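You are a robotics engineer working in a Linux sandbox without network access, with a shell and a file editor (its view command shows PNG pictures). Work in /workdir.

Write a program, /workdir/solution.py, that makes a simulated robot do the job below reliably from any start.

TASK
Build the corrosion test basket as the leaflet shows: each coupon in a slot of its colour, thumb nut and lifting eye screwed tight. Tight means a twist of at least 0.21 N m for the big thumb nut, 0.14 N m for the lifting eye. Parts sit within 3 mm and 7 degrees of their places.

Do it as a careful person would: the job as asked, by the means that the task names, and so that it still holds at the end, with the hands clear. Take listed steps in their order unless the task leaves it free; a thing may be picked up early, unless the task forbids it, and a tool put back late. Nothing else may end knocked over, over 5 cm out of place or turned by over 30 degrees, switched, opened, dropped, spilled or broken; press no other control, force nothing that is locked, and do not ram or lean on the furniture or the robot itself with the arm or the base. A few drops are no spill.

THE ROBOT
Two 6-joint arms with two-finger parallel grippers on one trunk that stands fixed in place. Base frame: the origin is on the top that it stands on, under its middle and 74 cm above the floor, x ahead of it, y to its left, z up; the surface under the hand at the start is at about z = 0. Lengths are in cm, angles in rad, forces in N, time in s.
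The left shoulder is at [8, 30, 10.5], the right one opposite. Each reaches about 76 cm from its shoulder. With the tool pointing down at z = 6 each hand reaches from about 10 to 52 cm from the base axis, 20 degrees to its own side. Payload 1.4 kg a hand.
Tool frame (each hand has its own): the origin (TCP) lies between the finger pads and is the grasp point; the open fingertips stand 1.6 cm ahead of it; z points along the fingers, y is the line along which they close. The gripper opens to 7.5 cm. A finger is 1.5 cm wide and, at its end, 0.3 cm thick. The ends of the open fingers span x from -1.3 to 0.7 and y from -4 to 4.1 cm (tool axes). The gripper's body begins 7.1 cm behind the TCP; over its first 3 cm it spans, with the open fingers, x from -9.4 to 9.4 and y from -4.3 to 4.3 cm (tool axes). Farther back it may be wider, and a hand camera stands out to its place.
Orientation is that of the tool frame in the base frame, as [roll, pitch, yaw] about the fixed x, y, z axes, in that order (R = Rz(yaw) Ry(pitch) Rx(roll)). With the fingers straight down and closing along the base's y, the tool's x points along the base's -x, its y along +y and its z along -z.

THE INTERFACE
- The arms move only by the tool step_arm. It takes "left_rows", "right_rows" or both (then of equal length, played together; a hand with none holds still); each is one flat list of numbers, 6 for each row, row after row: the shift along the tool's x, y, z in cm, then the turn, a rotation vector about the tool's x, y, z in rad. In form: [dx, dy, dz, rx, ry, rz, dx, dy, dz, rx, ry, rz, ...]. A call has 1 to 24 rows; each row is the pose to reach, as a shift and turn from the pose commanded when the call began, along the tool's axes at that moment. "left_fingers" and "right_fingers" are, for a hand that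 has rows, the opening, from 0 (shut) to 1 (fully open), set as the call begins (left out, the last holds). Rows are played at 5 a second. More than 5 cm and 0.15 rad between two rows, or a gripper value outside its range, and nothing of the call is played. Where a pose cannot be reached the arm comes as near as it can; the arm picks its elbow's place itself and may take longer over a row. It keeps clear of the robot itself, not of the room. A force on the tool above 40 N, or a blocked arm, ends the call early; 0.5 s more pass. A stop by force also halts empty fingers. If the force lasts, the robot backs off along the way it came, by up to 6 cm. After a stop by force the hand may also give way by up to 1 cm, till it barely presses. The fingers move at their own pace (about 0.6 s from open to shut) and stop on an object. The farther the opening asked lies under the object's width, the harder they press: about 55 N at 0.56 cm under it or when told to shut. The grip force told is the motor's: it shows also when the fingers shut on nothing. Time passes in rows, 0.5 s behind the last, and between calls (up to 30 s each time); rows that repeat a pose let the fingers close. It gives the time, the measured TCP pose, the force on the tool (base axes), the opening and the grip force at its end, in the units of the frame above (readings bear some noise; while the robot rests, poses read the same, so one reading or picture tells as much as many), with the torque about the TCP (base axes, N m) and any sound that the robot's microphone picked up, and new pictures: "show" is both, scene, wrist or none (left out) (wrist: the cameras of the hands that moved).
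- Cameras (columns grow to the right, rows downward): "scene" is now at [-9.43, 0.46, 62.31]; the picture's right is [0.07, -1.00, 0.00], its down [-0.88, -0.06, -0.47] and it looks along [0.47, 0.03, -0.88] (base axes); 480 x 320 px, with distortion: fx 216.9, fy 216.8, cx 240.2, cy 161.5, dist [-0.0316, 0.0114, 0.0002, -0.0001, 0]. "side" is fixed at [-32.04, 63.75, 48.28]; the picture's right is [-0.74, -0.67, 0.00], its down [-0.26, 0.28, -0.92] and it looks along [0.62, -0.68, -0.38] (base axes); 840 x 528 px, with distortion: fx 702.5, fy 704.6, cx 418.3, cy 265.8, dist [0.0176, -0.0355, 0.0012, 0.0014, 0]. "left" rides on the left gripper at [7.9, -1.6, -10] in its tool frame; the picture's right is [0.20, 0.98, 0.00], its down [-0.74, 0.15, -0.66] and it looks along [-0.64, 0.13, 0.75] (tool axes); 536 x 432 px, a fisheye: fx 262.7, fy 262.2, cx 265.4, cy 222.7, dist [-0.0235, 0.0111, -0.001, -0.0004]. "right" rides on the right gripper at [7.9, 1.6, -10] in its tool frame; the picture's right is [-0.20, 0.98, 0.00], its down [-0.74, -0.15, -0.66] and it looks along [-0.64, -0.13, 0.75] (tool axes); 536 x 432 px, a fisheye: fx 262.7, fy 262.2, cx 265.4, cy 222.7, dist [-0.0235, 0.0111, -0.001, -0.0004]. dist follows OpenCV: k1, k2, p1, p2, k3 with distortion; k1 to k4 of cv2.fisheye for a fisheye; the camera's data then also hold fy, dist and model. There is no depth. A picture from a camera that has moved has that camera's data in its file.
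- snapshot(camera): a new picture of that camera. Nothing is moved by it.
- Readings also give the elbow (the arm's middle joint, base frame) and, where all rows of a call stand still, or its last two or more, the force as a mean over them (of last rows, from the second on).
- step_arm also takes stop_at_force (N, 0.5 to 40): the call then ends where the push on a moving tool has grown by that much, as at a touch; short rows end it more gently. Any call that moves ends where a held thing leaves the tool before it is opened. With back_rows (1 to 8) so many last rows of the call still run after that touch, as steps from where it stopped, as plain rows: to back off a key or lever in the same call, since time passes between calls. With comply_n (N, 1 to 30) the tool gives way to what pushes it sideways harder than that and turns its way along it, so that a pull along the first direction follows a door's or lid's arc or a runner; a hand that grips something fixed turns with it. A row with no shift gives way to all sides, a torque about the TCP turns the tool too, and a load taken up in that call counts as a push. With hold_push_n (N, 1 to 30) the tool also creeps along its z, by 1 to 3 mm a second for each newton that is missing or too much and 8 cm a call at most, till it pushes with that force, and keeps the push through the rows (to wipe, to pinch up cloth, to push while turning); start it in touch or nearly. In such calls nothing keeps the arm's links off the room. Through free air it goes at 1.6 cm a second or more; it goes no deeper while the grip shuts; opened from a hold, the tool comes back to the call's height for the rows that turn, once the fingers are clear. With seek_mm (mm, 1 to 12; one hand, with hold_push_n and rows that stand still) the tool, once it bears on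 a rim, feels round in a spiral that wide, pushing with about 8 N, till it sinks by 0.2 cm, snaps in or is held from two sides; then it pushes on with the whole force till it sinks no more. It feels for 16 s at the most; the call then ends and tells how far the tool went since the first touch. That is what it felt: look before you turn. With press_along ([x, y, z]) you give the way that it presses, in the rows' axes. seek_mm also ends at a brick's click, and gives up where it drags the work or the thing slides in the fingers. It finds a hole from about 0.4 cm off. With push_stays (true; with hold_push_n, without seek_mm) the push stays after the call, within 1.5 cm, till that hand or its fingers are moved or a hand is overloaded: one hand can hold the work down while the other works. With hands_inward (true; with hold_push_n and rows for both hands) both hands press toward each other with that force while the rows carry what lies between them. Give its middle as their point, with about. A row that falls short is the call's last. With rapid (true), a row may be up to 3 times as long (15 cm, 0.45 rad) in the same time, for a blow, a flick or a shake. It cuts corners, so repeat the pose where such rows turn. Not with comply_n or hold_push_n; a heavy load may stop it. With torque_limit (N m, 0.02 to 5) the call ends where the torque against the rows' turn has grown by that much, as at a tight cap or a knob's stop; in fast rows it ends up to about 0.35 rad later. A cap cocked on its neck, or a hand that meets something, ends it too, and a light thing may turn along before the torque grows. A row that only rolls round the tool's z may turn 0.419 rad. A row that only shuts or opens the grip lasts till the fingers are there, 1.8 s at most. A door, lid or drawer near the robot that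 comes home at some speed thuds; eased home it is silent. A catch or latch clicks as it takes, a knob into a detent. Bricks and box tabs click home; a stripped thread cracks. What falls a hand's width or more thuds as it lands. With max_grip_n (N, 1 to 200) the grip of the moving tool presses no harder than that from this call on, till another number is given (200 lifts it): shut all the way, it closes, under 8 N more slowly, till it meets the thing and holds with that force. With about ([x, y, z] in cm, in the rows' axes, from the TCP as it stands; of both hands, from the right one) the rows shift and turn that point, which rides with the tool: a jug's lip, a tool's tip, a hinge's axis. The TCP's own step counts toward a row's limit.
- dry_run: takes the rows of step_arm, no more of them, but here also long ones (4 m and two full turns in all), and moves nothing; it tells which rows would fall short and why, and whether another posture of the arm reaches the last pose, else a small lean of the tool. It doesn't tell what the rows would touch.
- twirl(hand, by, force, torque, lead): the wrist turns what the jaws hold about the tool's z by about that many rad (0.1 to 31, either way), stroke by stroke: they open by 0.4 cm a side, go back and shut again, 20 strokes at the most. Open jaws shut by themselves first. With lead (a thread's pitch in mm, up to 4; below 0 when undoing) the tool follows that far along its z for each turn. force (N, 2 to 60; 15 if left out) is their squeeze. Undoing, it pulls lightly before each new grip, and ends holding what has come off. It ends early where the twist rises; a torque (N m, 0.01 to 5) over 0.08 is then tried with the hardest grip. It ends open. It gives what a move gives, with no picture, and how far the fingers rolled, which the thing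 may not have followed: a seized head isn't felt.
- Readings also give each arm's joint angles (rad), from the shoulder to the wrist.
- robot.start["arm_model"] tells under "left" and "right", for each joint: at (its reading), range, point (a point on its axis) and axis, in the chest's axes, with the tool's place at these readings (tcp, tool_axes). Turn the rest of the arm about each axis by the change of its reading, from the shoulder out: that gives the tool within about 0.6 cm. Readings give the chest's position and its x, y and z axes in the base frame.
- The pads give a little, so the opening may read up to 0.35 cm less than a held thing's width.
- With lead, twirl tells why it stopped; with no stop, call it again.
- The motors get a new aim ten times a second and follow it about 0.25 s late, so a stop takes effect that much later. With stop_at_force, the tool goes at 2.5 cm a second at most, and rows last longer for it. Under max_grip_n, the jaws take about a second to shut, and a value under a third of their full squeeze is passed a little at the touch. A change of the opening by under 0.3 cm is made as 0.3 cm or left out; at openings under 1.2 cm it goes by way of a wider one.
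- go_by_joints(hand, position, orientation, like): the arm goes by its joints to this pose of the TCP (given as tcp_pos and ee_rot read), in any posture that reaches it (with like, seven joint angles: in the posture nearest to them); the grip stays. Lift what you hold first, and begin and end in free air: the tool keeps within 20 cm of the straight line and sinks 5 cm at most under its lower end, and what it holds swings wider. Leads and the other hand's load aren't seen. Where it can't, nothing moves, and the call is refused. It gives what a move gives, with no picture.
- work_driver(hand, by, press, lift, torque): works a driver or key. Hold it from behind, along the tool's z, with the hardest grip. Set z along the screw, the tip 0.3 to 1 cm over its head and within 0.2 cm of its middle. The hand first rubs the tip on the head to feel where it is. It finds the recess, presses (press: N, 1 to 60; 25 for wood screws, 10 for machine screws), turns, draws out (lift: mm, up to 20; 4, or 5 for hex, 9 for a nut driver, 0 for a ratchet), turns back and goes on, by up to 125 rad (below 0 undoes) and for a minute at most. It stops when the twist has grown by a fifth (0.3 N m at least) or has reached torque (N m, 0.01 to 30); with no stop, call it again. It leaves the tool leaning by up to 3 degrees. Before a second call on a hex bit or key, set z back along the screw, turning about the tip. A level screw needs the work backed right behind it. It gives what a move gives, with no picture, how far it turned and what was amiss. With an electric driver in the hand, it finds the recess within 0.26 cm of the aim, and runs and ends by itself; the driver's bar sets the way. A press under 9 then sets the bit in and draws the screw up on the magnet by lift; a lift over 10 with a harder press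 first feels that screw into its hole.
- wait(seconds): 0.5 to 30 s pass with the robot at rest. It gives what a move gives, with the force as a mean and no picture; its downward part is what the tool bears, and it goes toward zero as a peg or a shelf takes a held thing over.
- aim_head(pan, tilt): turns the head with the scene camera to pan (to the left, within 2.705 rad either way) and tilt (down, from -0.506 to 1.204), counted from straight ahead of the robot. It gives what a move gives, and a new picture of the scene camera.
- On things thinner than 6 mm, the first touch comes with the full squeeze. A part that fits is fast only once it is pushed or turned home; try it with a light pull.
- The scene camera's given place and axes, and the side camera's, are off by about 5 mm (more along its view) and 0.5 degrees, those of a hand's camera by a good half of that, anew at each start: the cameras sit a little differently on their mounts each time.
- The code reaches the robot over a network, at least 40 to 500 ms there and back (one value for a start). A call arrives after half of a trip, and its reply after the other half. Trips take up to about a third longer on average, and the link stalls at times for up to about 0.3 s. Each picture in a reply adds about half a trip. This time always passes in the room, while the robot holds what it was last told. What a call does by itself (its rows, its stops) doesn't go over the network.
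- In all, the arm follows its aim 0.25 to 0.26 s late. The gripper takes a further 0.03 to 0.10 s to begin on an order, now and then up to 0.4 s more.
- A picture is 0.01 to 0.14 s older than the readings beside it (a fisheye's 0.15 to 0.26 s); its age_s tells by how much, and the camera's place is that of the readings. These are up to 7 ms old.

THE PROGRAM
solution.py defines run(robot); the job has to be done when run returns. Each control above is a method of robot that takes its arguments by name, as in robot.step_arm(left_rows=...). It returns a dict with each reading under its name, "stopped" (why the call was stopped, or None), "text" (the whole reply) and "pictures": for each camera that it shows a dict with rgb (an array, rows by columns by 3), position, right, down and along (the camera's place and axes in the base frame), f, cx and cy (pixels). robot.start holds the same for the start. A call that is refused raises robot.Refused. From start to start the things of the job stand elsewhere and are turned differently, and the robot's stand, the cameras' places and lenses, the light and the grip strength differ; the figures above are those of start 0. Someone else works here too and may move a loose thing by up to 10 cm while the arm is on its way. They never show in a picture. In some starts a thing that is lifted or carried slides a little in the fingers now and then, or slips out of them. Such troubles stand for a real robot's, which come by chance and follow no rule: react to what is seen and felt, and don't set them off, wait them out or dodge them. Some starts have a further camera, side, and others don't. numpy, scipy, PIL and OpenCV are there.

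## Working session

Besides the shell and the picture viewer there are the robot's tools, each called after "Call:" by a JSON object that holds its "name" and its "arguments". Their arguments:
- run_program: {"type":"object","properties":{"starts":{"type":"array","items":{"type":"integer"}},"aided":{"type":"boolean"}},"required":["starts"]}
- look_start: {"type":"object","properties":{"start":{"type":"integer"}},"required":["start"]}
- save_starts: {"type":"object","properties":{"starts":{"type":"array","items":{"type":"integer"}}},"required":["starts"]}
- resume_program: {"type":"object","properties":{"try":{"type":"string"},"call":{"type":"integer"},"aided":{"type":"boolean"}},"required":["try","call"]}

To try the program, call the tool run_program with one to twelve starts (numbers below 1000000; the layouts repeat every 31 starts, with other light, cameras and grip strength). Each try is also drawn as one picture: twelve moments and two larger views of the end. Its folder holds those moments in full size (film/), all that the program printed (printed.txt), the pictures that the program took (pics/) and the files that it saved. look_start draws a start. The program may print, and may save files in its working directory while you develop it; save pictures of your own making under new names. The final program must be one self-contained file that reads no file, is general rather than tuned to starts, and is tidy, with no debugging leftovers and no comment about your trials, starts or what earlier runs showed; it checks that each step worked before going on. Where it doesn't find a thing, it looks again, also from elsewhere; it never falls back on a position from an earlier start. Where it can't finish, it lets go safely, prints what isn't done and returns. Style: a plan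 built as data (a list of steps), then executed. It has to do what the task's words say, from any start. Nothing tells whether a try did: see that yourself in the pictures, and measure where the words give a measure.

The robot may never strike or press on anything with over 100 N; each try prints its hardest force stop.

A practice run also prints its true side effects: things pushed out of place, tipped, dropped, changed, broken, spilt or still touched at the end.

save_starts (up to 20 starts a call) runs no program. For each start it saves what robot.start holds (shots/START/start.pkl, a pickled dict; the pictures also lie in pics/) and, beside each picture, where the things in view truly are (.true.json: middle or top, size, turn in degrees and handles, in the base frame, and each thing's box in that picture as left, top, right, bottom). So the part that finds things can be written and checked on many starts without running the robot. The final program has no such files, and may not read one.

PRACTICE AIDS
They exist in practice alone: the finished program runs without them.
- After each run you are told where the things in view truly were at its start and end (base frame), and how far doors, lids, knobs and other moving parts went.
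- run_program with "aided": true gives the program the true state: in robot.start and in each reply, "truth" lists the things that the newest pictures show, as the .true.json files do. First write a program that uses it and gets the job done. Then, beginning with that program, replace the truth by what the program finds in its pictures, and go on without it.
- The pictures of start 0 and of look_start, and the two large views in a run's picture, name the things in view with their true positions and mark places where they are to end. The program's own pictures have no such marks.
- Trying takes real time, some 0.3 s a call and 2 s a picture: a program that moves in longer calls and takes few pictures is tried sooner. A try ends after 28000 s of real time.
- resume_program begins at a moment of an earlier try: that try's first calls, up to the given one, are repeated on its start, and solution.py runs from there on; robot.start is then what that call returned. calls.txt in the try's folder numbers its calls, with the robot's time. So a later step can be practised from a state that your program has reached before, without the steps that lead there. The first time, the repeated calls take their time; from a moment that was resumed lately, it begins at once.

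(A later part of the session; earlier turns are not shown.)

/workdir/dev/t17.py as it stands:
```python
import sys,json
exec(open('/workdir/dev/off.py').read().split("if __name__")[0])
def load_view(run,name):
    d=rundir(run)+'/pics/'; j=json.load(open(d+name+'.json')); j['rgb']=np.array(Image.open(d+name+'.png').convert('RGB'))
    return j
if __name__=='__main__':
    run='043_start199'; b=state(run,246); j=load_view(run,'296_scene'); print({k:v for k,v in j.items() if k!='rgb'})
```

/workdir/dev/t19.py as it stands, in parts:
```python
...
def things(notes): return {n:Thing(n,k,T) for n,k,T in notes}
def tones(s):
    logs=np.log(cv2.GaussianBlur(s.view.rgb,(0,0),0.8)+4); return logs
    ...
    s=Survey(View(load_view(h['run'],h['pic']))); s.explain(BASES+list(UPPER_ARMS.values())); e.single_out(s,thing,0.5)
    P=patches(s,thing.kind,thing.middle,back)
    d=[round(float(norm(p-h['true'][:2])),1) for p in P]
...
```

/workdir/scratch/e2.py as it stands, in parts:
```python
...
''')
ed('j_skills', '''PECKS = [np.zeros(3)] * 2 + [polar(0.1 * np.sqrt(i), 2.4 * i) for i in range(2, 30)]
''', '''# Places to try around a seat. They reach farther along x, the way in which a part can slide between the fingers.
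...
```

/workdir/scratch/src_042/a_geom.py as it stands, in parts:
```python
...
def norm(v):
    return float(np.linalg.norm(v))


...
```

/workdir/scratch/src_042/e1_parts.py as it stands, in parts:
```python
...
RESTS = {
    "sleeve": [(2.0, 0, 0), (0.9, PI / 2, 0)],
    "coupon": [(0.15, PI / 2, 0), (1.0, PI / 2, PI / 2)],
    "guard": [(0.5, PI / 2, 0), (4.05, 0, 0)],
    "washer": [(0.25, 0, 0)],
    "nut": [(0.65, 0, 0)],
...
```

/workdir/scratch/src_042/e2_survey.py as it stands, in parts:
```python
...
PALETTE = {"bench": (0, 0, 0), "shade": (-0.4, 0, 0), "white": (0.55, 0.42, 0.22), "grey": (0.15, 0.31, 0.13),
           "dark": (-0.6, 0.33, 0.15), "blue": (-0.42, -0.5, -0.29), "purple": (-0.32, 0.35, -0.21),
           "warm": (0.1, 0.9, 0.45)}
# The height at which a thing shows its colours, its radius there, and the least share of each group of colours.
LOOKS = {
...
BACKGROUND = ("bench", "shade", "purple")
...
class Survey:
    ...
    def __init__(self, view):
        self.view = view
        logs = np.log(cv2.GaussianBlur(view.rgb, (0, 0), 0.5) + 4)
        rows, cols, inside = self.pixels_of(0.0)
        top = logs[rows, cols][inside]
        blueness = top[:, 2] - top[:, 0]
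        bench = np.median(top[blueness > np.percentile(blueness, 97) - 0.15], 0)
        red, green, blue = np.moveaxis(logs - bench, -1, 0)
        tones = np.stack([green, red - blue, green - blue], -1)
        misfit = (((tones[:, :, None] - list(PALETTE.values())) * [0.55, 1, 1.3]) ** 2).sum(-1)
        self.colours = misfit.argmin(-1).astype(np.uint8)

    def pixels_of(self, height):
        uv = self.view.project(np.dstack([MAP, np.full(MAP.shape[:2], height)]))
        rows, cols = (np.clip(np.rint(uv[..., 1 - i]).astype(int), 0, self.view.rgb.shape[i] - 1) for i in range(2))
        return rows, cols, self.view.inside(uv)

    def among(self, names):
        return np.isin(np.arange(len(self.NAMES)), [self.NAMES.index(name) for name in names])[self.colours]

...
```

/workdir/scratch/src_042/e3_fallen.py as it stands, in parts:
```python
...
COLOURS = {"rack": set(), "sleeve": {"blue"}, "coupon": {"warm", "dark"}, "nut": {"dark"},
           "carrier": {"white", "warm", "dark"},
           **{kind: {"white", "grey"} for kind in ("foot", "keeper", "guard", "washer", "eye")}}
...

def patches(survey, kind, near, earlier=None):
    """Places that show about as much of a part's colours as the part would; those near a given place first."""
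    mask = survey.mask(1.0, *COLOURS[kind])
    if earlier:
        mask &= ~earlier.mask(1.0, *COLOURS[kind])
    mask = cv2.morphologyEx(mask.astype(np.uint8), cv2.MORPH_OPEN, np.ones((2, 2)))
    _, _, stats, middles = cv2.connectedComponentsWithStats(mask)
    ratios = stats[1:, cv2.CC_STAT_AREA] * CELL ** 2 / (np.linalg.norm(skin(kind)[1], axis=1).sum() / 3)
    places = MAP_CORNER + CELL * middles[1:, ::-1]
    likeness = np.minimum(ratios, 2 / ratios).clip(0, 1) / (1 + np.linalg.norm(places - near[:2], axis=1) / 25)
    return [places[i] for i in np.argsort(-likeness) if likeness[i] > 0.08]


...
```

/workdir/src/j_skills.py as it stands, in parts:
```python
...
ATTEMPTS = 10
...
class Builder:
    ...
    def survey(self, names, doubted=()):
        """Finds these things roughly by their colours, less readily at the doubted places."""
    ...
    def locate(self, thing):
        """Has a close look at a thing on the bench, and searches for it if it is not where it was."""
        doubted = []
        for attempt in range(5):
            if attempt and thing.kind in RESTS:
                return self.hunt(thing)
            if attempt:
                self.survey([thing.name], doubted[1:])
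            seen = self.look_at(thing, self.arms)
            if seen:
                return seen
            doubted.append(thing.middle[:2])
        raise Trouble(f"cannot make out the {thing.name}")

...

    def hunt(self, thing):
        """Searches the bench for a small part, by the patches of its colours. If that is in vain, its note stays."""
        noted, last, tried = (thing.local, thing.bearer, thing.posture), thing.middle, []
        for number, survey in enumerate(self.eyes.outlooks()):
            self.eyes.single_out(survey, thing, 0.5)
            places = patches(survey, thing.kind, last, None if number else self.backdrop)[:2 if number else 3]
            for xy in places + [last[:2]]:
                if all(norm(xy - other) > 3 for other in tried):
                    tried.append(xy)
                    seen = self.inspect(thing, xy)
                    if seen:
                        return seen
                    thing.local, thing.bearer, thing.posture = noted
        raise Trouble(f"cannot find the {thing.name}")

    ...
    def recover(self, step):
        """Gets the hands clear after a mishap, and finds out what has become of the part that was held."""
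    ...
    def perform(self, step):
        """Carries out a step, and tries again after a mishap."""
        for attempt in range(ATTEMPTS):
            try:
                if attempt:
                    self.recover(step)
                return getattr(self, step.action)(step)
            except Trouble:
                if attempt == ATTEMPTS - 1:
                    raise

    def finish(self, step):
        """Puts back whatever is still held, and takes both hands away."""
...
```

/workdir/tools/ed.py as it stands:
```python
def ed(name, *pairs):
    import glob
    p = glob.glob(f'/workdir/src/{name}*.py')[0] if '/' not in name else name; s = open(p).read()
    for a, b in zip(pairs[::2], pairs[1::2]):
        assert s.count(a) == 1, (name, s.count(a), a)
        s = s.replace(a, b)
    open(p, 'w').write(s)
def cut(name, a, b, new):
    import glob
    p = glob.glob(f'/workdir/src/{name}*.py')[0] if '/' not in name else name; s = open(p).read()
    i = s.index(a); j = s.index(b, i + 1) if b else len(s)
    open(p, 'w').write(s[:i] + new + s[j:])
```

```bash
cd /workdir && cat > scratch/e1.py <<'EOF'
from ed import *
ed('e2', '''        tones = np.stack([green, red - blue, green - blue], -1)
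        misfit = (((tones[:, :, None] - list(PALETTE.values())) * [0.55, 1, 1.3]) ** 2).sum(-1)
        self.colours = misfit.argmin(-1).astype(np.uint8)
''', '''        self.tones = np.stack([green, red - blue, green - blue], -1)
        misfit = (((self.tones[:, :, None] - list(PALETTE.values())) * TONE_WEIGHTS) ** 2).sum(-1)
        self.colours = misfit.argmin(-1).astype(np.uint8)

    def changed(self, earlier):
        """The pixels that differ from those of an earlier survey from the same place."""
        return np.linalg.norm(cv2.GaussianBlur(self.tones - earlier.tones, (0, 0), 0.8) * TONE_WEIGHTS, axis=2) > 0.12
''', '''# The height at which a thing shows''', '''TONE_WEIGHTS = (0.55, 1, 1.3)
# The height at which a thing shows''')
ed('e3', '''    mask = survey.mask(1.0, *COLOURS[kind])
    if earlier:
        mask &= ~earlier.mask(1.0, *COLOURS[kind])
''', '''    mask = survey.mask(1.0, *COLOURS[kind])
    if earlier:
        rows, cols, inside = survey.pixels_of(1.0)
        mask = (survey.changed(earlier) & ~survey.among((*BACKGROUND, "known")))[rows, cols] & inside
''')
EOF
PYTHONPATH=tools python scratch/e1.py; python dev/t19.py 1
```

```text
028_start1 110 sleeve off 6.9 [1.1, 18.3, 79.3]
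028_start1 403 coupon 4 off 4.7 [10.9, 71.2]
028_start1 731 washer off 3.8 [9.1, 13.2, 74.7, 11.2]
028_start29 111 sleeve off 2.2 [0.5]
028_start29 286 coupon 5 off 10.7 [3.3]
028_start29 400 guard rod 3 off 3.1 [2.1, 16.9]
028_start29 538 washer off 1.1 [1.6, 25.1]
028_start5 74 sleeve off 3.0 [1.8]
029_start66 586 eye off 16.8 [1.0, 9.1]
029_start68 208 coupon 3 off 6.6 [0.1, 70.5]
032_start123 515 guard rod 2 off 7.5 [0.9, 13.9, 23.3, 19.2]
032_start125 279 guard rod 3 off 1.8 [1.9]
033_start129 208 coupon 5 off 1.8 [1.1]
033_start130 191 coupon 2 off 11.9 [0.9]
033_start135 142 sleeve off 5.0 [9.6, 3.1, 14.5, 6.9, 10.8]
037_start130 195 coupon 5 off 2.7 [1.4, 14.7]
037_start141 377 nut off 21.7 [33.6]
038_start153 397 nut off 35.7 []
038_start154 377 nut off 44.2 [51.0, 1.4]
040_start175 187 coupon 3 off 4.6 [1.2]
043_start199 257 guard rod 3 off 4.6 [6.3, 5.8]
```

View /workdir/scratch/a.png

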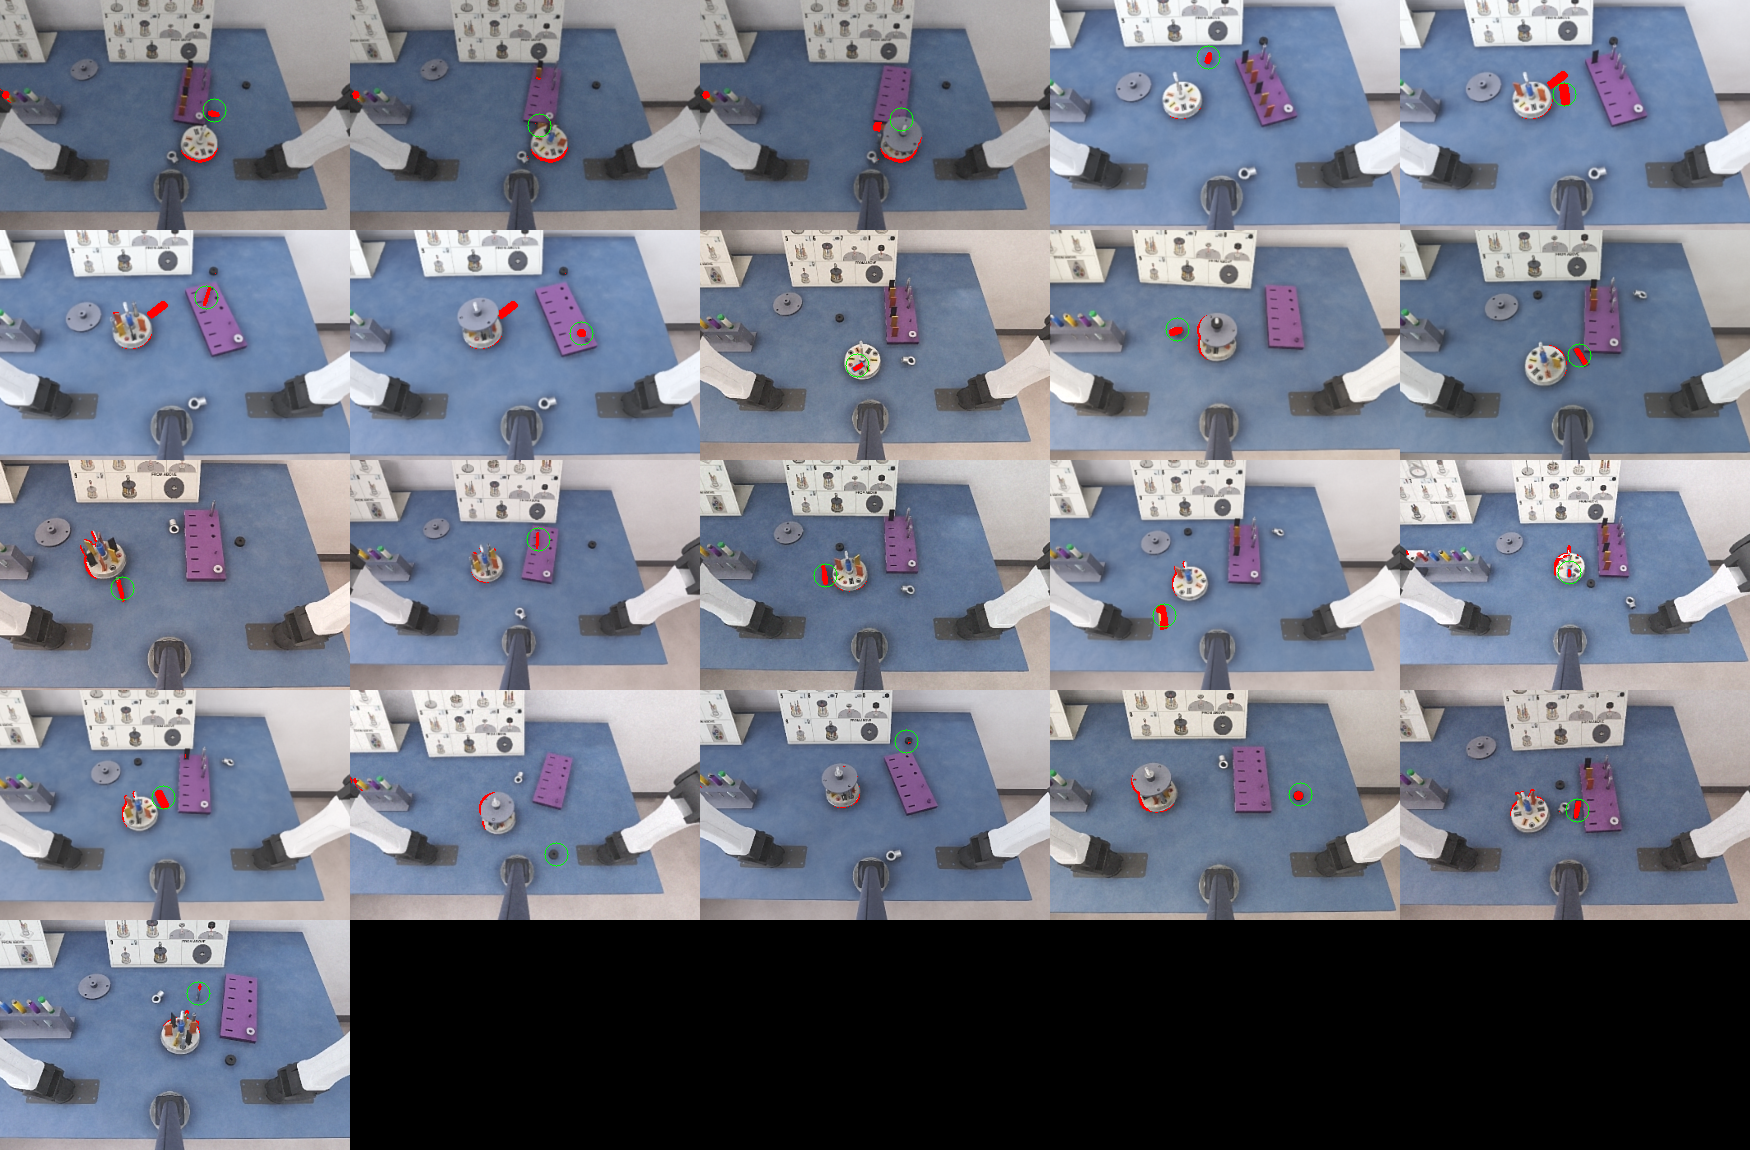

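```bash
cd /workdir && cat > scratch/e1.py <<'EOF'
from ed import *
cut('e2', '    def changed(self, earlier):', '    def pixels_of', '''    def ignore_unchanged(self, earlier):
        """Marks the pixels that look as they did in an earlier survey from the same place."""
        change = cv2.GaussianBlur(self.tones - earlier.tones, (0, 0), 0.8) * TONE_WEIGHTS
        self.colours[np.linalg.norm(change, axis=2) < 0.1] = self.NAMES.index("known")

''')
ed('e3', '''    mask = survey.mask(1.0, *COLOURS[kind])
    if earlier:
        rows, cols, inside = survey.pixels_of(1.0)
        mask = (survey.changed(earlier) & ~survey.among((*BACKGROUND, "known")))[rows, cols] & inside
    mask = cv2.morphologyEx(mask.astype(np.uint8), cv2.MORPH_OPEN, np.ones((2, 2)))
''', '''    mask = cv2.morphologyEx(survey.mask(1.0, *COLOURS[kind]).astype(np.uint8), cv2.MORPH_OPEN, np.ones((2, 2)))
''', 'def patches(survey, kind, near, earlier=None):', 'def patches(survey, kind, near):')
ed('j_skills', '''    def hunt(self, thing):
        """Searches the bench for a small part, by the patches of its colours. If that is in vain, its note stays."""
''', '''    def hunt(self, thing, away=0.0):
        """Searches the bench for a small part, at least so far away from its noted place. In vain, its note stays."""
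''', '''            places = patches(survey, thing.kind, last, None if number else self.backdrop)[:2 if number else 3]
            for xy in places + [last[:2]]:
''', '''            if number == 0 and self.backdrop:
                survey.ignore_unchanged(self.backdrop)
            for xy in patches(survey, thing.kind, last)[:2 if number else 3] + [last[:2]]:
''', '''                    if seen:
                        return seen
                    thing.local''', '''                    if seen and norm(thing.middle - last) >= away:
                        return seen
                    thing.local''',
'''        """Carries out a step, and tries again after a mishap."""
        for attempt in range(ATTEMPTS):
            try:
                if attempt:
                    self.recover(step)
''', '''        """Carries out a step, and tries again after a mishap.

        Where it keeps failing with a small part on the bench, something else may have been taken for that part."""
        thing = self.things.get(step.part)
        for attempt in range(ATTEMPTS):
            try:
                if attempt:
                    self.recover(step)
                if attempt % 4 == 3 and thing and thing.kind in RESTS and thing.bearer is None:
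                    self.hunt(thing, away=3.0)
''')
EOF
PYTHONPATH=tools python scratch/e1.py; sed -i 's/    P=patches(s,thing.kind,thing.middle,back)/    s.ignore_unchanged(back); P=patches(s,thing.kind,thing.middle)/' dev/t19.py; python dev/t19.py; grep -n "backdrop" src/*.py
```

```text
028_start1 110 sleeve off 6.9 [1.1]
028_start1 403 coupon 4 off 4.7 [71.0]
028_start1 731 washer off 3.8 [13.3, 11.2]
028_start29 111 sleeve off 2.2 [0.5]
028_start29 286 coupon 5 off 10.7 [0.4, 6.3]
028_start29 400 guard rod 3 off 3.1 [2.1]
028_start29 538 washer off 1.1 [1.6]
028_start5 74 sleeve off 3.0 [1.8]
029_start66 586 eye off 16.8 [1.1, 9.1]
029_start68 208 coupon 3 off 6.6 [0.1, 70.5]
032_start123 515 guard rod 2 off 7.5 [0.9, 13.9, 23.3]
032_start125 279 guard rod 3 off 1.8 [1.9]
033_start129 208 coupon 5 off 1.8 [0.5]
033_start130 191 coupon 2 off 11.9 [1.0]
033_start135 142 sleeve off 5.0 [3.1]
037_start130 195 coupon 5 off 2.7 [1.4]
037_start141 377 nut off 21.7 []
038_start153 397 nut off 35.7 []
038_start154 377 nut off 44.2 [1.4]
040_start175 187 coupon 3 off 4.6 [1.2]
043_start199 257 guard rod 3 off 4.6 [6.3, 5.8]
src/j_skills.py:20:        self.backdrop = None
src/j_skills.py:58:        self.backdrop.explain(BASES + [row for thing in self.things.values() for row in thing.blocks()])
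src/j_skills.py:59:        self.bench.clutter = self.backdrop.clutter()
src/j_skills.py:98:                self.backdrop = Survey(survey.view)
src/j_skills.py:159:            if number == 0 and self.backdrop:
src/j_skills.py:160:                survey.ignore_unchanged(self.backdrop)
```

```bash
cd /workdir; cat tools/build.sh; wc -l src/*; cat src/j_skills*
```

```text
#!/bin/bash
# build.sh [dev files...]
cd /workdir; python3 - <<'PY'
import glob
open('solution.py', 'w').write('\n\n\n'.join(open(p).read().strip('\n') for p in sorted(glob.glob('src/*.py'))) + '\n')
PY
if [ $# -gt 0 ]; then cat dev/harness.py "$@" >> solution.py; fi
python3 -c "import ast;ast.parse(open('/workdir/solution.py').read())"
    90 src/a_geom.py
    83 src/b_kin.py
   162 src/c_vision.py
    65 src/d_fit.py
   295 src/e1_parts.py
   134 src/e2_survey.py
    78 src/e3_fallen.py
   221 src/f_arm.py
   192 src/g_bench.py
   343 src/h_plan.py
   223 src/i_sight.py
   464 src/j_skills.py
    45 src/k_job.py
  2395 total


# ---------------------------------------------------------------- handling the parts

# Places to try around a seat. They reach farther along x, the way in which a part can slide between the fingers.
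PECKS = [AXIS] * 2 + sorted((polar(0.1 * np.sqrt(i), 2.4 * i) for i in range(2, 90)),
                            key=lambda place: np.hypot(place[0], 2 * place[1]))[:30]
PITCH, RACK_DEPTH = 0.125, 1.4
ATTEMPTS = 10
WIGGLES = np.array([0, 2, -2, 4, -4, 6, -6, 9, -9]) * DEG


class Builder:
    """Carries out the steps of the plan."""

    def __init__(self, robot, plan):
        self.bench, self.plan = Bench(robot), plan
        self.eyes, self.planner = Eyes(self.bench), Planner(self.bench)
        self.things, self.arms = self.bench.things, list(self.bench.arms.values())
        self.backdrop = None

    # ------------------------------------------------------------ finding things

    def calibrate(self, step):
        """Finds how the cameras sit on the hands, and takes the arms out of the head's view."""
        for arm in self.arms:
            if not arm.parked:
                if not self.eyes.find_mount(arm, arm.look()):
                    self.eyes.find_mount(arm, arm.look())
                arm.follow(np.linspace(arm.joints, PARKED * [0, 1, 1, 1, 1, 1], 6)[1:])
                self.bench.park(arm)

    def find(self, step):
        """Finds everything, has a close look at it, and numbers the coupons like the slots of their colours."""
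        self.survey([name for name in LOOKS if name not in self.things or not self.things[name].sighted])
        small = sorted(("sleeve", "nut", "eye"), key=lambda name: -self.things[name].middle[1])
        left = [name for name in small if self.things[name].middle[1] > 0]
        orders = {}
        for name in ["keeper", "carrier", "foot", *left, "rack", *small[len(left):]]:
            arm, view = self.locate(self.things[name])
            self.note_clutter()
            if name in ("carrier", "rack"):
                orders[name] = self.sort_by_metal(arm, view, self.things[name])
        coupons = [thing for thing in self.things.values() if thing.kind == "coupon"]
        for slot, seat in zip(orders["carrier"], [coupons[i].local for i in orders["rack"]]):
            coupons[slot].local = seat
        for arm in sorted(self.arms, key=lambda arm: arm.parked):
            self.acquaint(arm)

    def acquaint(self, arm):
        """Has an arm look at the foot and the rack, if its calibration leaves their places open."""
        for name in ("foot", "rack"):
            if self.eyes.spread(arm, landmark=name)[:2].max() > 0.9:
                self.look_at(self.things[name], [arm])

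    def note_clutter(self):
        """Takes for clutter whatever the head saw at first and no thing accounts for."""
        self.backdrop.explain(BASES + [row for thing in self.things.values() for row in thing.blocks()])
        self.bench.clutter = self.backdrop.clutter()

    def sort_by_metal(self, arm, view, thing):
        """The numbers of the two copper, the two brass and the two steel slots or coupons."""
        tints = self.eyes.tints(arm, view, thing)
        for arm, T in self.planner.viewpoints(thing, self.arms)[1:5] + [(None, None)]:
            redness, greenness = tints.T
            by_redness = np.argsort(-redness)
            order = sorted(by_redness[:4], key=lambda i: greenness[i] - redness[i]) + list(by_redness[4:])
            distinct = -np.diff(redness[by_redness])[3] > 0.25 and np.diff((greenness - redness)[order])[1] > 0.08
            if distinct and np.isfinite(tints).all():
                return [int(i) for pair in np.reshape(order, (3, 2)) for i in sorted(pair)]
            if arm:
                self.bench.go(arm, T)
                view = self.eyes.look(arm, thing)
                if self.eyes.see(arm, view, thing):
                    fresh = self.eyes.tints(arm, view, thing)
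                    tints = np.where(np.isnan(fresh), tints, fresh)
        raise Trouble(f"cannot tell the colours on the {thing.name}")

    def survey(self, names, doubted=()):
        """Finds these things roughly by their colours, less readily at the doubted places."""
        missing, best = list(names), {name: (0.2, None) for name in names}
        for number, survey in enumerate(self.eyes.outlooks()):
            known = [thing for thing in self.things.values() if thing.root.name not in missing]
            survey.explain([row for thing in known for row in thing.blocks()])
            for name in list(missing):
                discs = [part for part in self.bench.family(self.things[name]) if part.kind in ("carrier", "keeper")] \
                    if name == "foot" and name in self.things else []
                for T, likeness in survey.candidates(name, max([part.middle[2] for part in discs], default=None)):
                    likeness *= 0.5 ** sum(norm(T[:2, 3] - place) < 2.5 for place in doubted)
                    if likeness > best[name][0]:
                        best[name] = likeness, T @ at(0, 0, 0, yaw_of(self.things[name].pose) if discs else 0)
                if best[name][1] is not None:
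                    thing = self.bench.add(name, at_rest(name, best[name][1])[0])
                    survey.explain([row for member in self.bench.family(thing) for row in member.blocks()])
                if best[name][0] > 0.5:
                    missing.remove(name)
            if number == 0 and len(names) == len(LOOKS):
                self.backdrop = Survey(survey.view)
                self.note_clutter()
            if not missing:
                break
        lost = [name for name in names if best[name][1] is None]
        if lost:
            raise Trouble("cannot find the " + ", ".join(lost))

    def look_at(self, thing, arms, tries=2):
        """Looks at a thing from above, and from elsewhere if it is not seen. Returns the arm and its view, or None."""
        for arm, T in self.planner.viewpoints(thing, arms)[:tries]:
            self.bench.go(arm, T, None if self.bench.borne_by(arm) else Arm.OPEN)
            view = self.eyes.look(arm, thing)
            if self.eyes.see(arm, view, thing):
                return arm, view
            if self.eyes.survey().is_bare(thing.middle):
                break
        return None

    def locate(self, thing):
        """Has a close look at a thing on the bench, and searches for it if it is not where it was."""
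        doubted = []
        for attempt in range(5):
            if attempt and thing.kind in RESTS:
                return self.hunt(thing)
            if attempt:
                self.survey([thing.name], doubted[1:])
            seen = self.look_at(thing, self.arms)
            if seen:
                return seen
            doubted.append(thing.middle[:2])
        raise Trouble(f"cannot make out the {thing.name}")

    def seek(self, arm, thing):
        """Locates what an arm's camera has missed. If the other camera sees it unmoved, the arm calibrates again."""
        before = thing.middle
        if self.locate(thing)[0] is not arm and norm(thing.middle - before) < 1.0:
            self.bench.calibration.doubt(arm.side)
            self.acquaint(arm)

    def inspect(self, thing, xy):
        """Looks at a place from two sides. Returns an arm and its view if the small part is there, however it lies."""
        flat = np.array([row for row in self.bench.obstacles(but=[thing]) if max(row[3:5]) > 5 and 0.5 < row[6] < 4])
        tops = [0.0, *flat[distances(np.r_[xy, 1.0], flat) < 4, 6]]
        self.bench.add(thing.name, at_rest(thing.kind, at(*xy, max(tops)))[0])
        surveys = []
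        for arm, T in self.planner.viewpoints(thing, self.arms)[:2]:
            self.bench.go(arm, T, Arm.OPEN)
            surveys.append(self.eyes.single_out(self.eyes.survey(arm), thing, 0.25))
        T, match = Silhouettes(thing.kind, surveys).find(xy, tops, 4.0) if surveys else (None, 0.0)
        if match < 0.3:
            return None
        self.bench.add(thing.name, T)
        view = surveys[-1].view
        return (arm, view) if self.eyes.see(arm, view, thing) else self.look_at(thing, self.arms)

    def hunt(self, thing, away=0.0):
        """Searches the bench for a small part, at least so far away from its noted place. In vain, its note stays."""
        noted, last, tried = (thing.local, thing.bearer, thing.posture), thing.middle, []
        for number, survey in enumerate(self.eyes.outlooks()):
            self.eyes.single_out(survey, thing, 0.5)
            if number == 0 and self.backdrop:
                survey.ignore_unchanged(self.backdrop)
            for xy in patches(survey, thing.kind, last)[:2 if number else 3] + [last[:2]]:
                if all(norm(xy - other) > 3 for other in tried):
                    tried.append(xy)
                    seen = self.inspect(thing, xy)
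                    if seen and norm(thing.middle - last) >= away:
                        return seen
                    thing.local, thing.bearer, thing.posture = noted
        raise Trouble(f"cannot find the {thing.name}")

    def review(self):
        """Finds again whatever has left its place on the bench."""
        scene = self.eyes.survey()
        gone = [thing for thing in self.bench.borne_by(None) if scene.is_bare(thing.middle)]
        large = [thing.name for thing in gone if thing.kind not in RESTS]
        if large:
            self.survey(large)
        for thing in gone:
            self.locate(thing)

    # ------------------------------------------------------------ taking and leaving

    def pick(self, thing, grip):
        """Takes hold of a thing and lifts it, unless it turns out to be elsewhere."""
        arm, handle, planned = grip.arm, grip.handle, thing.pose
        arm.handle, rise = handle, 3.0 if thing.lying else handle.hover
        target = inv(grip.bearer.pose) @ grip.goal if grip.bearer else grip.goal
        self.bench.go(arm, moved(planned @ grip.hold, rise * UP), handle.width + 1.8)
        if not self.eyes.see(arm, self.eyes.look(arm, thing), thing.root):
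            self.seek(arm, thing.root)
            return
        change = twist(inv(planned) @ thing.pose)
        if norm(change[:3]) > 1.2 or norm(change[3:]) > 0.2:
            return
        T = thing.pose @ grip.hold
        if not arm.aim_known:
            arm.settle(moved(T, rise * UP), PAD, 1.0)
        arm.straight(moved(T, handle.press * UP), moved(T, rise * UP), pace=0.8)
        arm.settle(moved(T, handle.press * UP), PAD, 0.15)
        if handle.press:
            arm.straight(moved(T, -handle.press * UP), moved(T, handle.press * UP), pace=0.3)
        arm.fingers(0, handle.squeeze, 5)
        thing.origin = thing.local if thing.bearer else thing.grounded, thing.bearer
        thing.target = target, grip.bearer
        off = twist(inv(arm.pose) @ thing.pose @ grip.hold) * [1, 0, 1, 0, 1, 0]
        thing.local, thing.bearer, arm.load = pose(off[:3], off[3:]) @ inv(grip.hold), arm, handle.weight
        if not handle.fits(arm.gap):
            raise Trouble(f"the fingers missed the {thing.name}")
        arm.straight(moved(arm.pose, 3.0 * UP), pace=0.7)

    def check_hold(self, thing):
        """Makes sure that the hand still has the thing, and sees how. Returns the picture."""
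        arm = thing.bearer
        view = arm.look()
        if not arm.handle.fits(arm.gap):
            raise Trouble(f"the {thing.name} has slipped out of the fingers")
        self.eyes.see(arm, view, thing)
        return view

    def let_go(self, thing):
        """Opens the fingers where the thing rests at its target, and backs away."""
        arm, handle, T = thing.bearer, thing.bearer.handle, thing.bearer.pose
        arm.load = 0.0
        arm.play([arm.command_for(arm.joints)[0]] * 2)
        arm.fingers(handle.width + 0.9, rows=2)
        thing.local, thing.bearer = thing.target
        self.bench.withdraw(arm, T, handle.hover)

    def put_down(self, thing):
        """Leaves a held thing at its target, which is a seat in the rack or a place on the bench."""
        arm, (goal, bearer) = thing.bearer, thing.target
        if bearer:
            self.insert(thing, RACK_DEPTH)
            self.let_go(thing)
            return
        self.bench.go(arm, moved(goal, 3.0 * UP) @ inv(thing.local))
        self.check_hold(thing)
        T = goal @ inv(thing.local)
        arm.straight(moved(T, -0.25 * UP), moved(T, 3.0 * UP), pace=0.5)
        self.let_go(thing)
        self.locate(self.bench.add(thing.name, goal))

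    def fetch(self, step):
        """Takes the step's part in a grip that suits its place, after putting it down more handily if need be."""
        thing, base = self.things[step.part], self.things[step.on]
        for _ in range(8):
            if thing.held and thing.target[1] is base:
                T = self.planner.as_held(thing, base.pose @ step.seat, step.depth + 0.8)
                if T is not None:
                    thing.target = inv(base.pose) @ T, base
                    return
                thing.target = thing.origin
            if thing.held:
                self.put_down(thing)
            self.review()
            grip = self.planner.choose(thing, Goal(base.pose @ step.seat, base, step.depth + 0.8))
            if not grip.merit:
                self.locate(thing.root)
                raise Trouble(f"no grip suits the {thing.name}")
            self.pick(thing, grip)
        raise Trouble(f"cannot get hold of the {thing.name}")

    # ------------------------------------------------------------ putting together

    def take_aim(self, thing, depth, first):
        """Sees the held part and its place in one picture, and brings it over that place.

        first tells with which of the three best viewpoints to begin."""
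        arm, (seat, base) = thing.bearer, thing.target
        before, poses = base.pose, self.planner.aiming_poses(arm, thing, base.pose @ seat @ at(0, 0, depth))[:3]
        for T in poses[first:] + poses[:first]:
            self.bench.go(arm, T)
            if self.eyes.see(arm, self.check_hold(thing), base.root):
                break
        else:
            if not self.look_at(base.root, [arm]):
                self.seek(arm, base.root)
        if norm((base.pose - before)[:3, 3]) > 2.0:
            raise Trouble(f"the {base.name} has been moved")
        self.bench.approach(arm, base.pose @ seat @ at(0, 0, depth + 1.0) @ inv(thing.local))

    def push_to(self, arm, thing, seat, height, pace):
        """Lowers the held part along the upright of its seat; returns by how much it stays above that height."""
        start, end = (seat @ at(0, 0, z) @ inv(thing.local) for z in (thing.height_over(seat), height))
        arm.straight(end, start, pace)
        return thing.height_over(seat) - height

    def enter(self, arm, thing, seat, height):
        """Holds the part just above the height at which it meets its guide, and tries whether it goes in.

        A hand that is held level gives way too easily to push the part down a chamfer, so it rubs it in."""
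        T = seat @ at(0, 0, height + 0.35) @ inv(thing.local)
        arm.straight(T, pace=1.0)
        arm.settle(T, thing.local[:3, 3], 0.1)
        deep, least = (1.4, 0.62) if height > 3 else (1.0, 0.38)
        if self.push_to(arm, thing, seat, height - deep, 0.25) > deep - least and T[2, 2] > -0.7:
            arm.rub(moved(T, -(deep + 0.35) * UP))
        return thing.height_over(seat) < height - least

    def push_home(self, arm, thing, seat):
        """Whether the held part goes all the way down into its seat."""
        return self.push_to(arm, thing, seat, -0.45, 0.5) < 1.1

    def insert(self, thing, depth, catch=0.0):
        """Lowers the held part into its place; where it does not go in at once, tries a little to each side.

        A part that meets the rim too early or too late has slid in the fingers."""
        arm, (seat, base), gripped, slid = thing.bearer, thing.target, thing.local, False
        for attempt, peck in enumerate(PECKS):
            if attempt in (0, 1, 6, 14, 22) or slid:
                self.take_aim(thing, depth, attempt // 6)
            goal = moved(base.pose @ seat, apply(at(0, 0, 0, closing_yaw(arm.pose)), peck))
            entered = self.enter(arm, thing, goal, depth)
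            if entered and depth > 3:
                return self.slide_down(arm, thing, goal, depth, catch)
            if entered and self.push_home(arm, thing, goal):
                return
            slid = entered or 0.25 < thing.height_over(goal) - depth < 0.9
            if slid:
                thing.local = gripped
                thing.local = inv(arm.pose) @ moved(thing.pose, (depth - thing.height_over(goal)) * UP)
            self.push_to(arm, thing, goal, depth + 0.8, 0.6)
        raise Trouble(f"the {thing.name} does not go into its place")

    def slide_down(self, arm, thing, seat, depth, catch):
        """Takes the held part down the rod. One that binds well down the rod slides home when the fingers ease."""
        for height in np.arange(depth - 3.5, catch + 0.9, -2.5):
            short = self.push_to(arm, thing, seat, height, 0.8)
            if short > 1.0 and not catch and height + short < depth - 2.5:
                return
            if short > 1.0:
                raise Trouble(f"the {thing.name} sticks on the rod")
        if catch:
            seat = next((seat @ at(0, 0, 0, yaw) for yaw in WIGGLES
                         if self.enter(arm, thing, seat @ at(0, 0, 0, yaw), catch)), seat)
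        if not self.push_home(arm, thing, seat) and catch:
            raise Trouble(f"the {thing.name} does not go home")

    def confirm(self, arm, thing):
        """Makes sure that the thing is in its place, and searches for it if it is not seen there."""
        if not (self.eyes.see(arm, arm.look(), thing) or self.look_at(thing, self.arms, 3 + 3 * thing.mishaps)):
            thing.mishaps += 1
            if thing.kind in RESTS:
                self.hunt(thing)
            raise Trouble(f"the {thing.name} is not seen in its place")

    def fit(self, step):
        """Puts a part in its place."""
        thing = self.things[step.part]
        if thing.bearer is not self.things[step.on]:
            self.fetch(step)
            self.insert(thing, step.depth, step.catch)
            self.let_go(thing)
        self.confirm(min(self.arms, key=lambda arm: arm.parked), thing)

    def sweep(self, arm, frame, hold, start, end):
        """Takes the tool round the upright of frame, from one angle to another."""
        angles = np.linspace(start, end, int(abs(end - start) / 0.3) + 2)[1:]
        arm.follow([arm.solve(frame @ at(0, 0, 0, angle) @ hold) for angle in angles], rapid=True)

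    def screw(self, step):
        """Screws the part down in half turns, with smaller steps as the twist rises, until it is well past tight."""
        thing, base = self.things[step.part], self.things[step.on]
        grip = self.planner.stroke(thing, base.pose @ step.seat)
        if not grip.merit:
            raise Trouble(f"no hand can turn the {thing.name}")
        arm, hold, facing = grip.arm, grip.hold, closing_yaw(grip.hold)
        arm.handle = grip.handle
        angle = wrap(yaw_of(inv(step.seat) @ thing.local) - facing, PI) if thing.kind == "eye" else PI / 2
        self.bench.go(arm, base.pose @ step.seat @ at(0, 0, 0, angle) @ hold, STROKE_GAP)
        if not self.eyes.see(arm, arm.look(), base):
            self.seek(arm, base)
            raise Trouble(f"the {base.name} is not where it was")
        frame, torque, strained = base.pose @ step.seat, step.torque, 0.0
        arm.settle(frame @ at(0, 0, 0, angle) @ hold, PAD)
        for _ in range(int(2 * step.depth / PITCH) + 8):
            arm.fingers(0, 60, 3)
            while angle > 1e-6 - PI / 2:
                turn = min(PI / 6 if torque < 0.5 * step.torque else 0.14, angle + PI / 2)
                self.sweep(arm, frame, hold, angle, angle - turn)
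                angle, torque = angle - turn, arm.twisting()
                thing.local = at(*thing.local[:3, 3], yaw_of(step.seat) + facing + angle)
                strained = (strained + turn) * (torque > 1.2 * step.torque)
                if strained > 0.2 and (torque > step.torque + 0.15 or strained > 1.0):
                    arm.fingers(STROKE_GAP, rows=2)
                    thing.local[:3, 3] = step.seat[:3, 3]
                    self.bench.withdraw(arm, arm.pose, 3.0)
                    base.sighted = False  # The twist may have turned it on the bench.
                    return self.confirm(arm, thing)
            arm.fingers(STROKE_GAP, rows=2)
            self.sweep(arm, frame, hold, angle, PI / 2)
            angle = PI / 2
        raise Trouble(f"the {thing.name} does not get tight")

    def stand(self, step):
        """Stands the foot where the hands can work on it, after making room for it if need be."""
        foot, rest = self.things[step.part], self.plan[self.plan.index(step) + 1:]
        for attempt in range(8):
            thing = self.bench.held()
            if thing:
                self.put_down(thing)
            if thing is foot:
                return
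            self.review()
            grip, cost = self.planner.station(rest)
            in_the_way = self.planner.clearing(rest) if cost > 20 and attempt < 4 else None
            if not in_the_way and not grip:
                return
            self.pick(*in_the_way or (foot, grip))
        raise Trouble("cannot get hold of the foot")

    # ------------------------------------------------------------ carrying out a step

    def recover(self, step):
        """Gets the hands clear after a mishap, and finds out what has become of the part that was held."""
        thing, arm = self.bench.held(), min(self.arms, key=lambda arm: arm.parked)
        places = [(local, bearer, bearer.pose @ local if bearer else local)
                  for local, bearer in ((thing.target, thing.origin) if thing else ())]
        under = [place for place in places if norm((place[2] - thing.pose)[:2, 3]) < 3.0]
        if thing and arm.handle.fits(arm.gap):
            rise = places[0][2][2, 3] + step.depth + 1.0 - thing.pose[2, 3]
            if under and rise > 0:
                arm.straight(moved(arm.pose, rise * UP), pace=0.8)
            return
        if thing:
            fallen, arm.load = at_rest(thing.kind, at(*thing.middle[:2], 0, yaw_of(thing.pose)))[0], 0.0
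            thing.local, thing.bearer = under[0][:2] if under else (fallen, None)
            thing.mishaps += 1
            if thing.bearer is None:
                self.bench.add(thing.name, thing.local)
        if arm.handle and not arm.parked:
            arm.fingers(max(arm.gap, arm.handle.width + 1.2))
            self.bench.withdraw(arm, arm.pose, arm.handle.hover)
        if thing and thing.kind in RESTS:
            if not (under and (thing.bearer is None or thing.mishaps % 2) and self.look_at(thing, [arm])):
                self.hunt(thing)
        elif thing and not (under and self.look_at(thing, [arm])):
            self.locate(self.bench.add(thing.name, fallen))

    def perform(self, step):
        """Carries out a step, and tries again after a mishap.

        Where it keeps failing with a small part on the bench, something else may have been taken for that part."""
        thing = self.things.get(step.part)
        for attempt in range(ATTEMPTS):
            try:
                if attempt:
                    self.recover(step)
                if attempt % 4 == 3 and thing and thing.kind in RESTS and thing.bearer is None:
                    self.hunt(thing, away=3.0)
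                return getattr(self, step.action)(step)
            except Trouble:
                if attempt == ATTEMPTS - 1:
                    raise

    def finish(self, step):
        """Puts back whatever is still held, and takes both hands away."""
        thing = self.bench.held()
        if thing:
            thing.target = thing.origin
            self.put_down(thing)
        for arm in self.arms:
            self.bench.park(arm)
```

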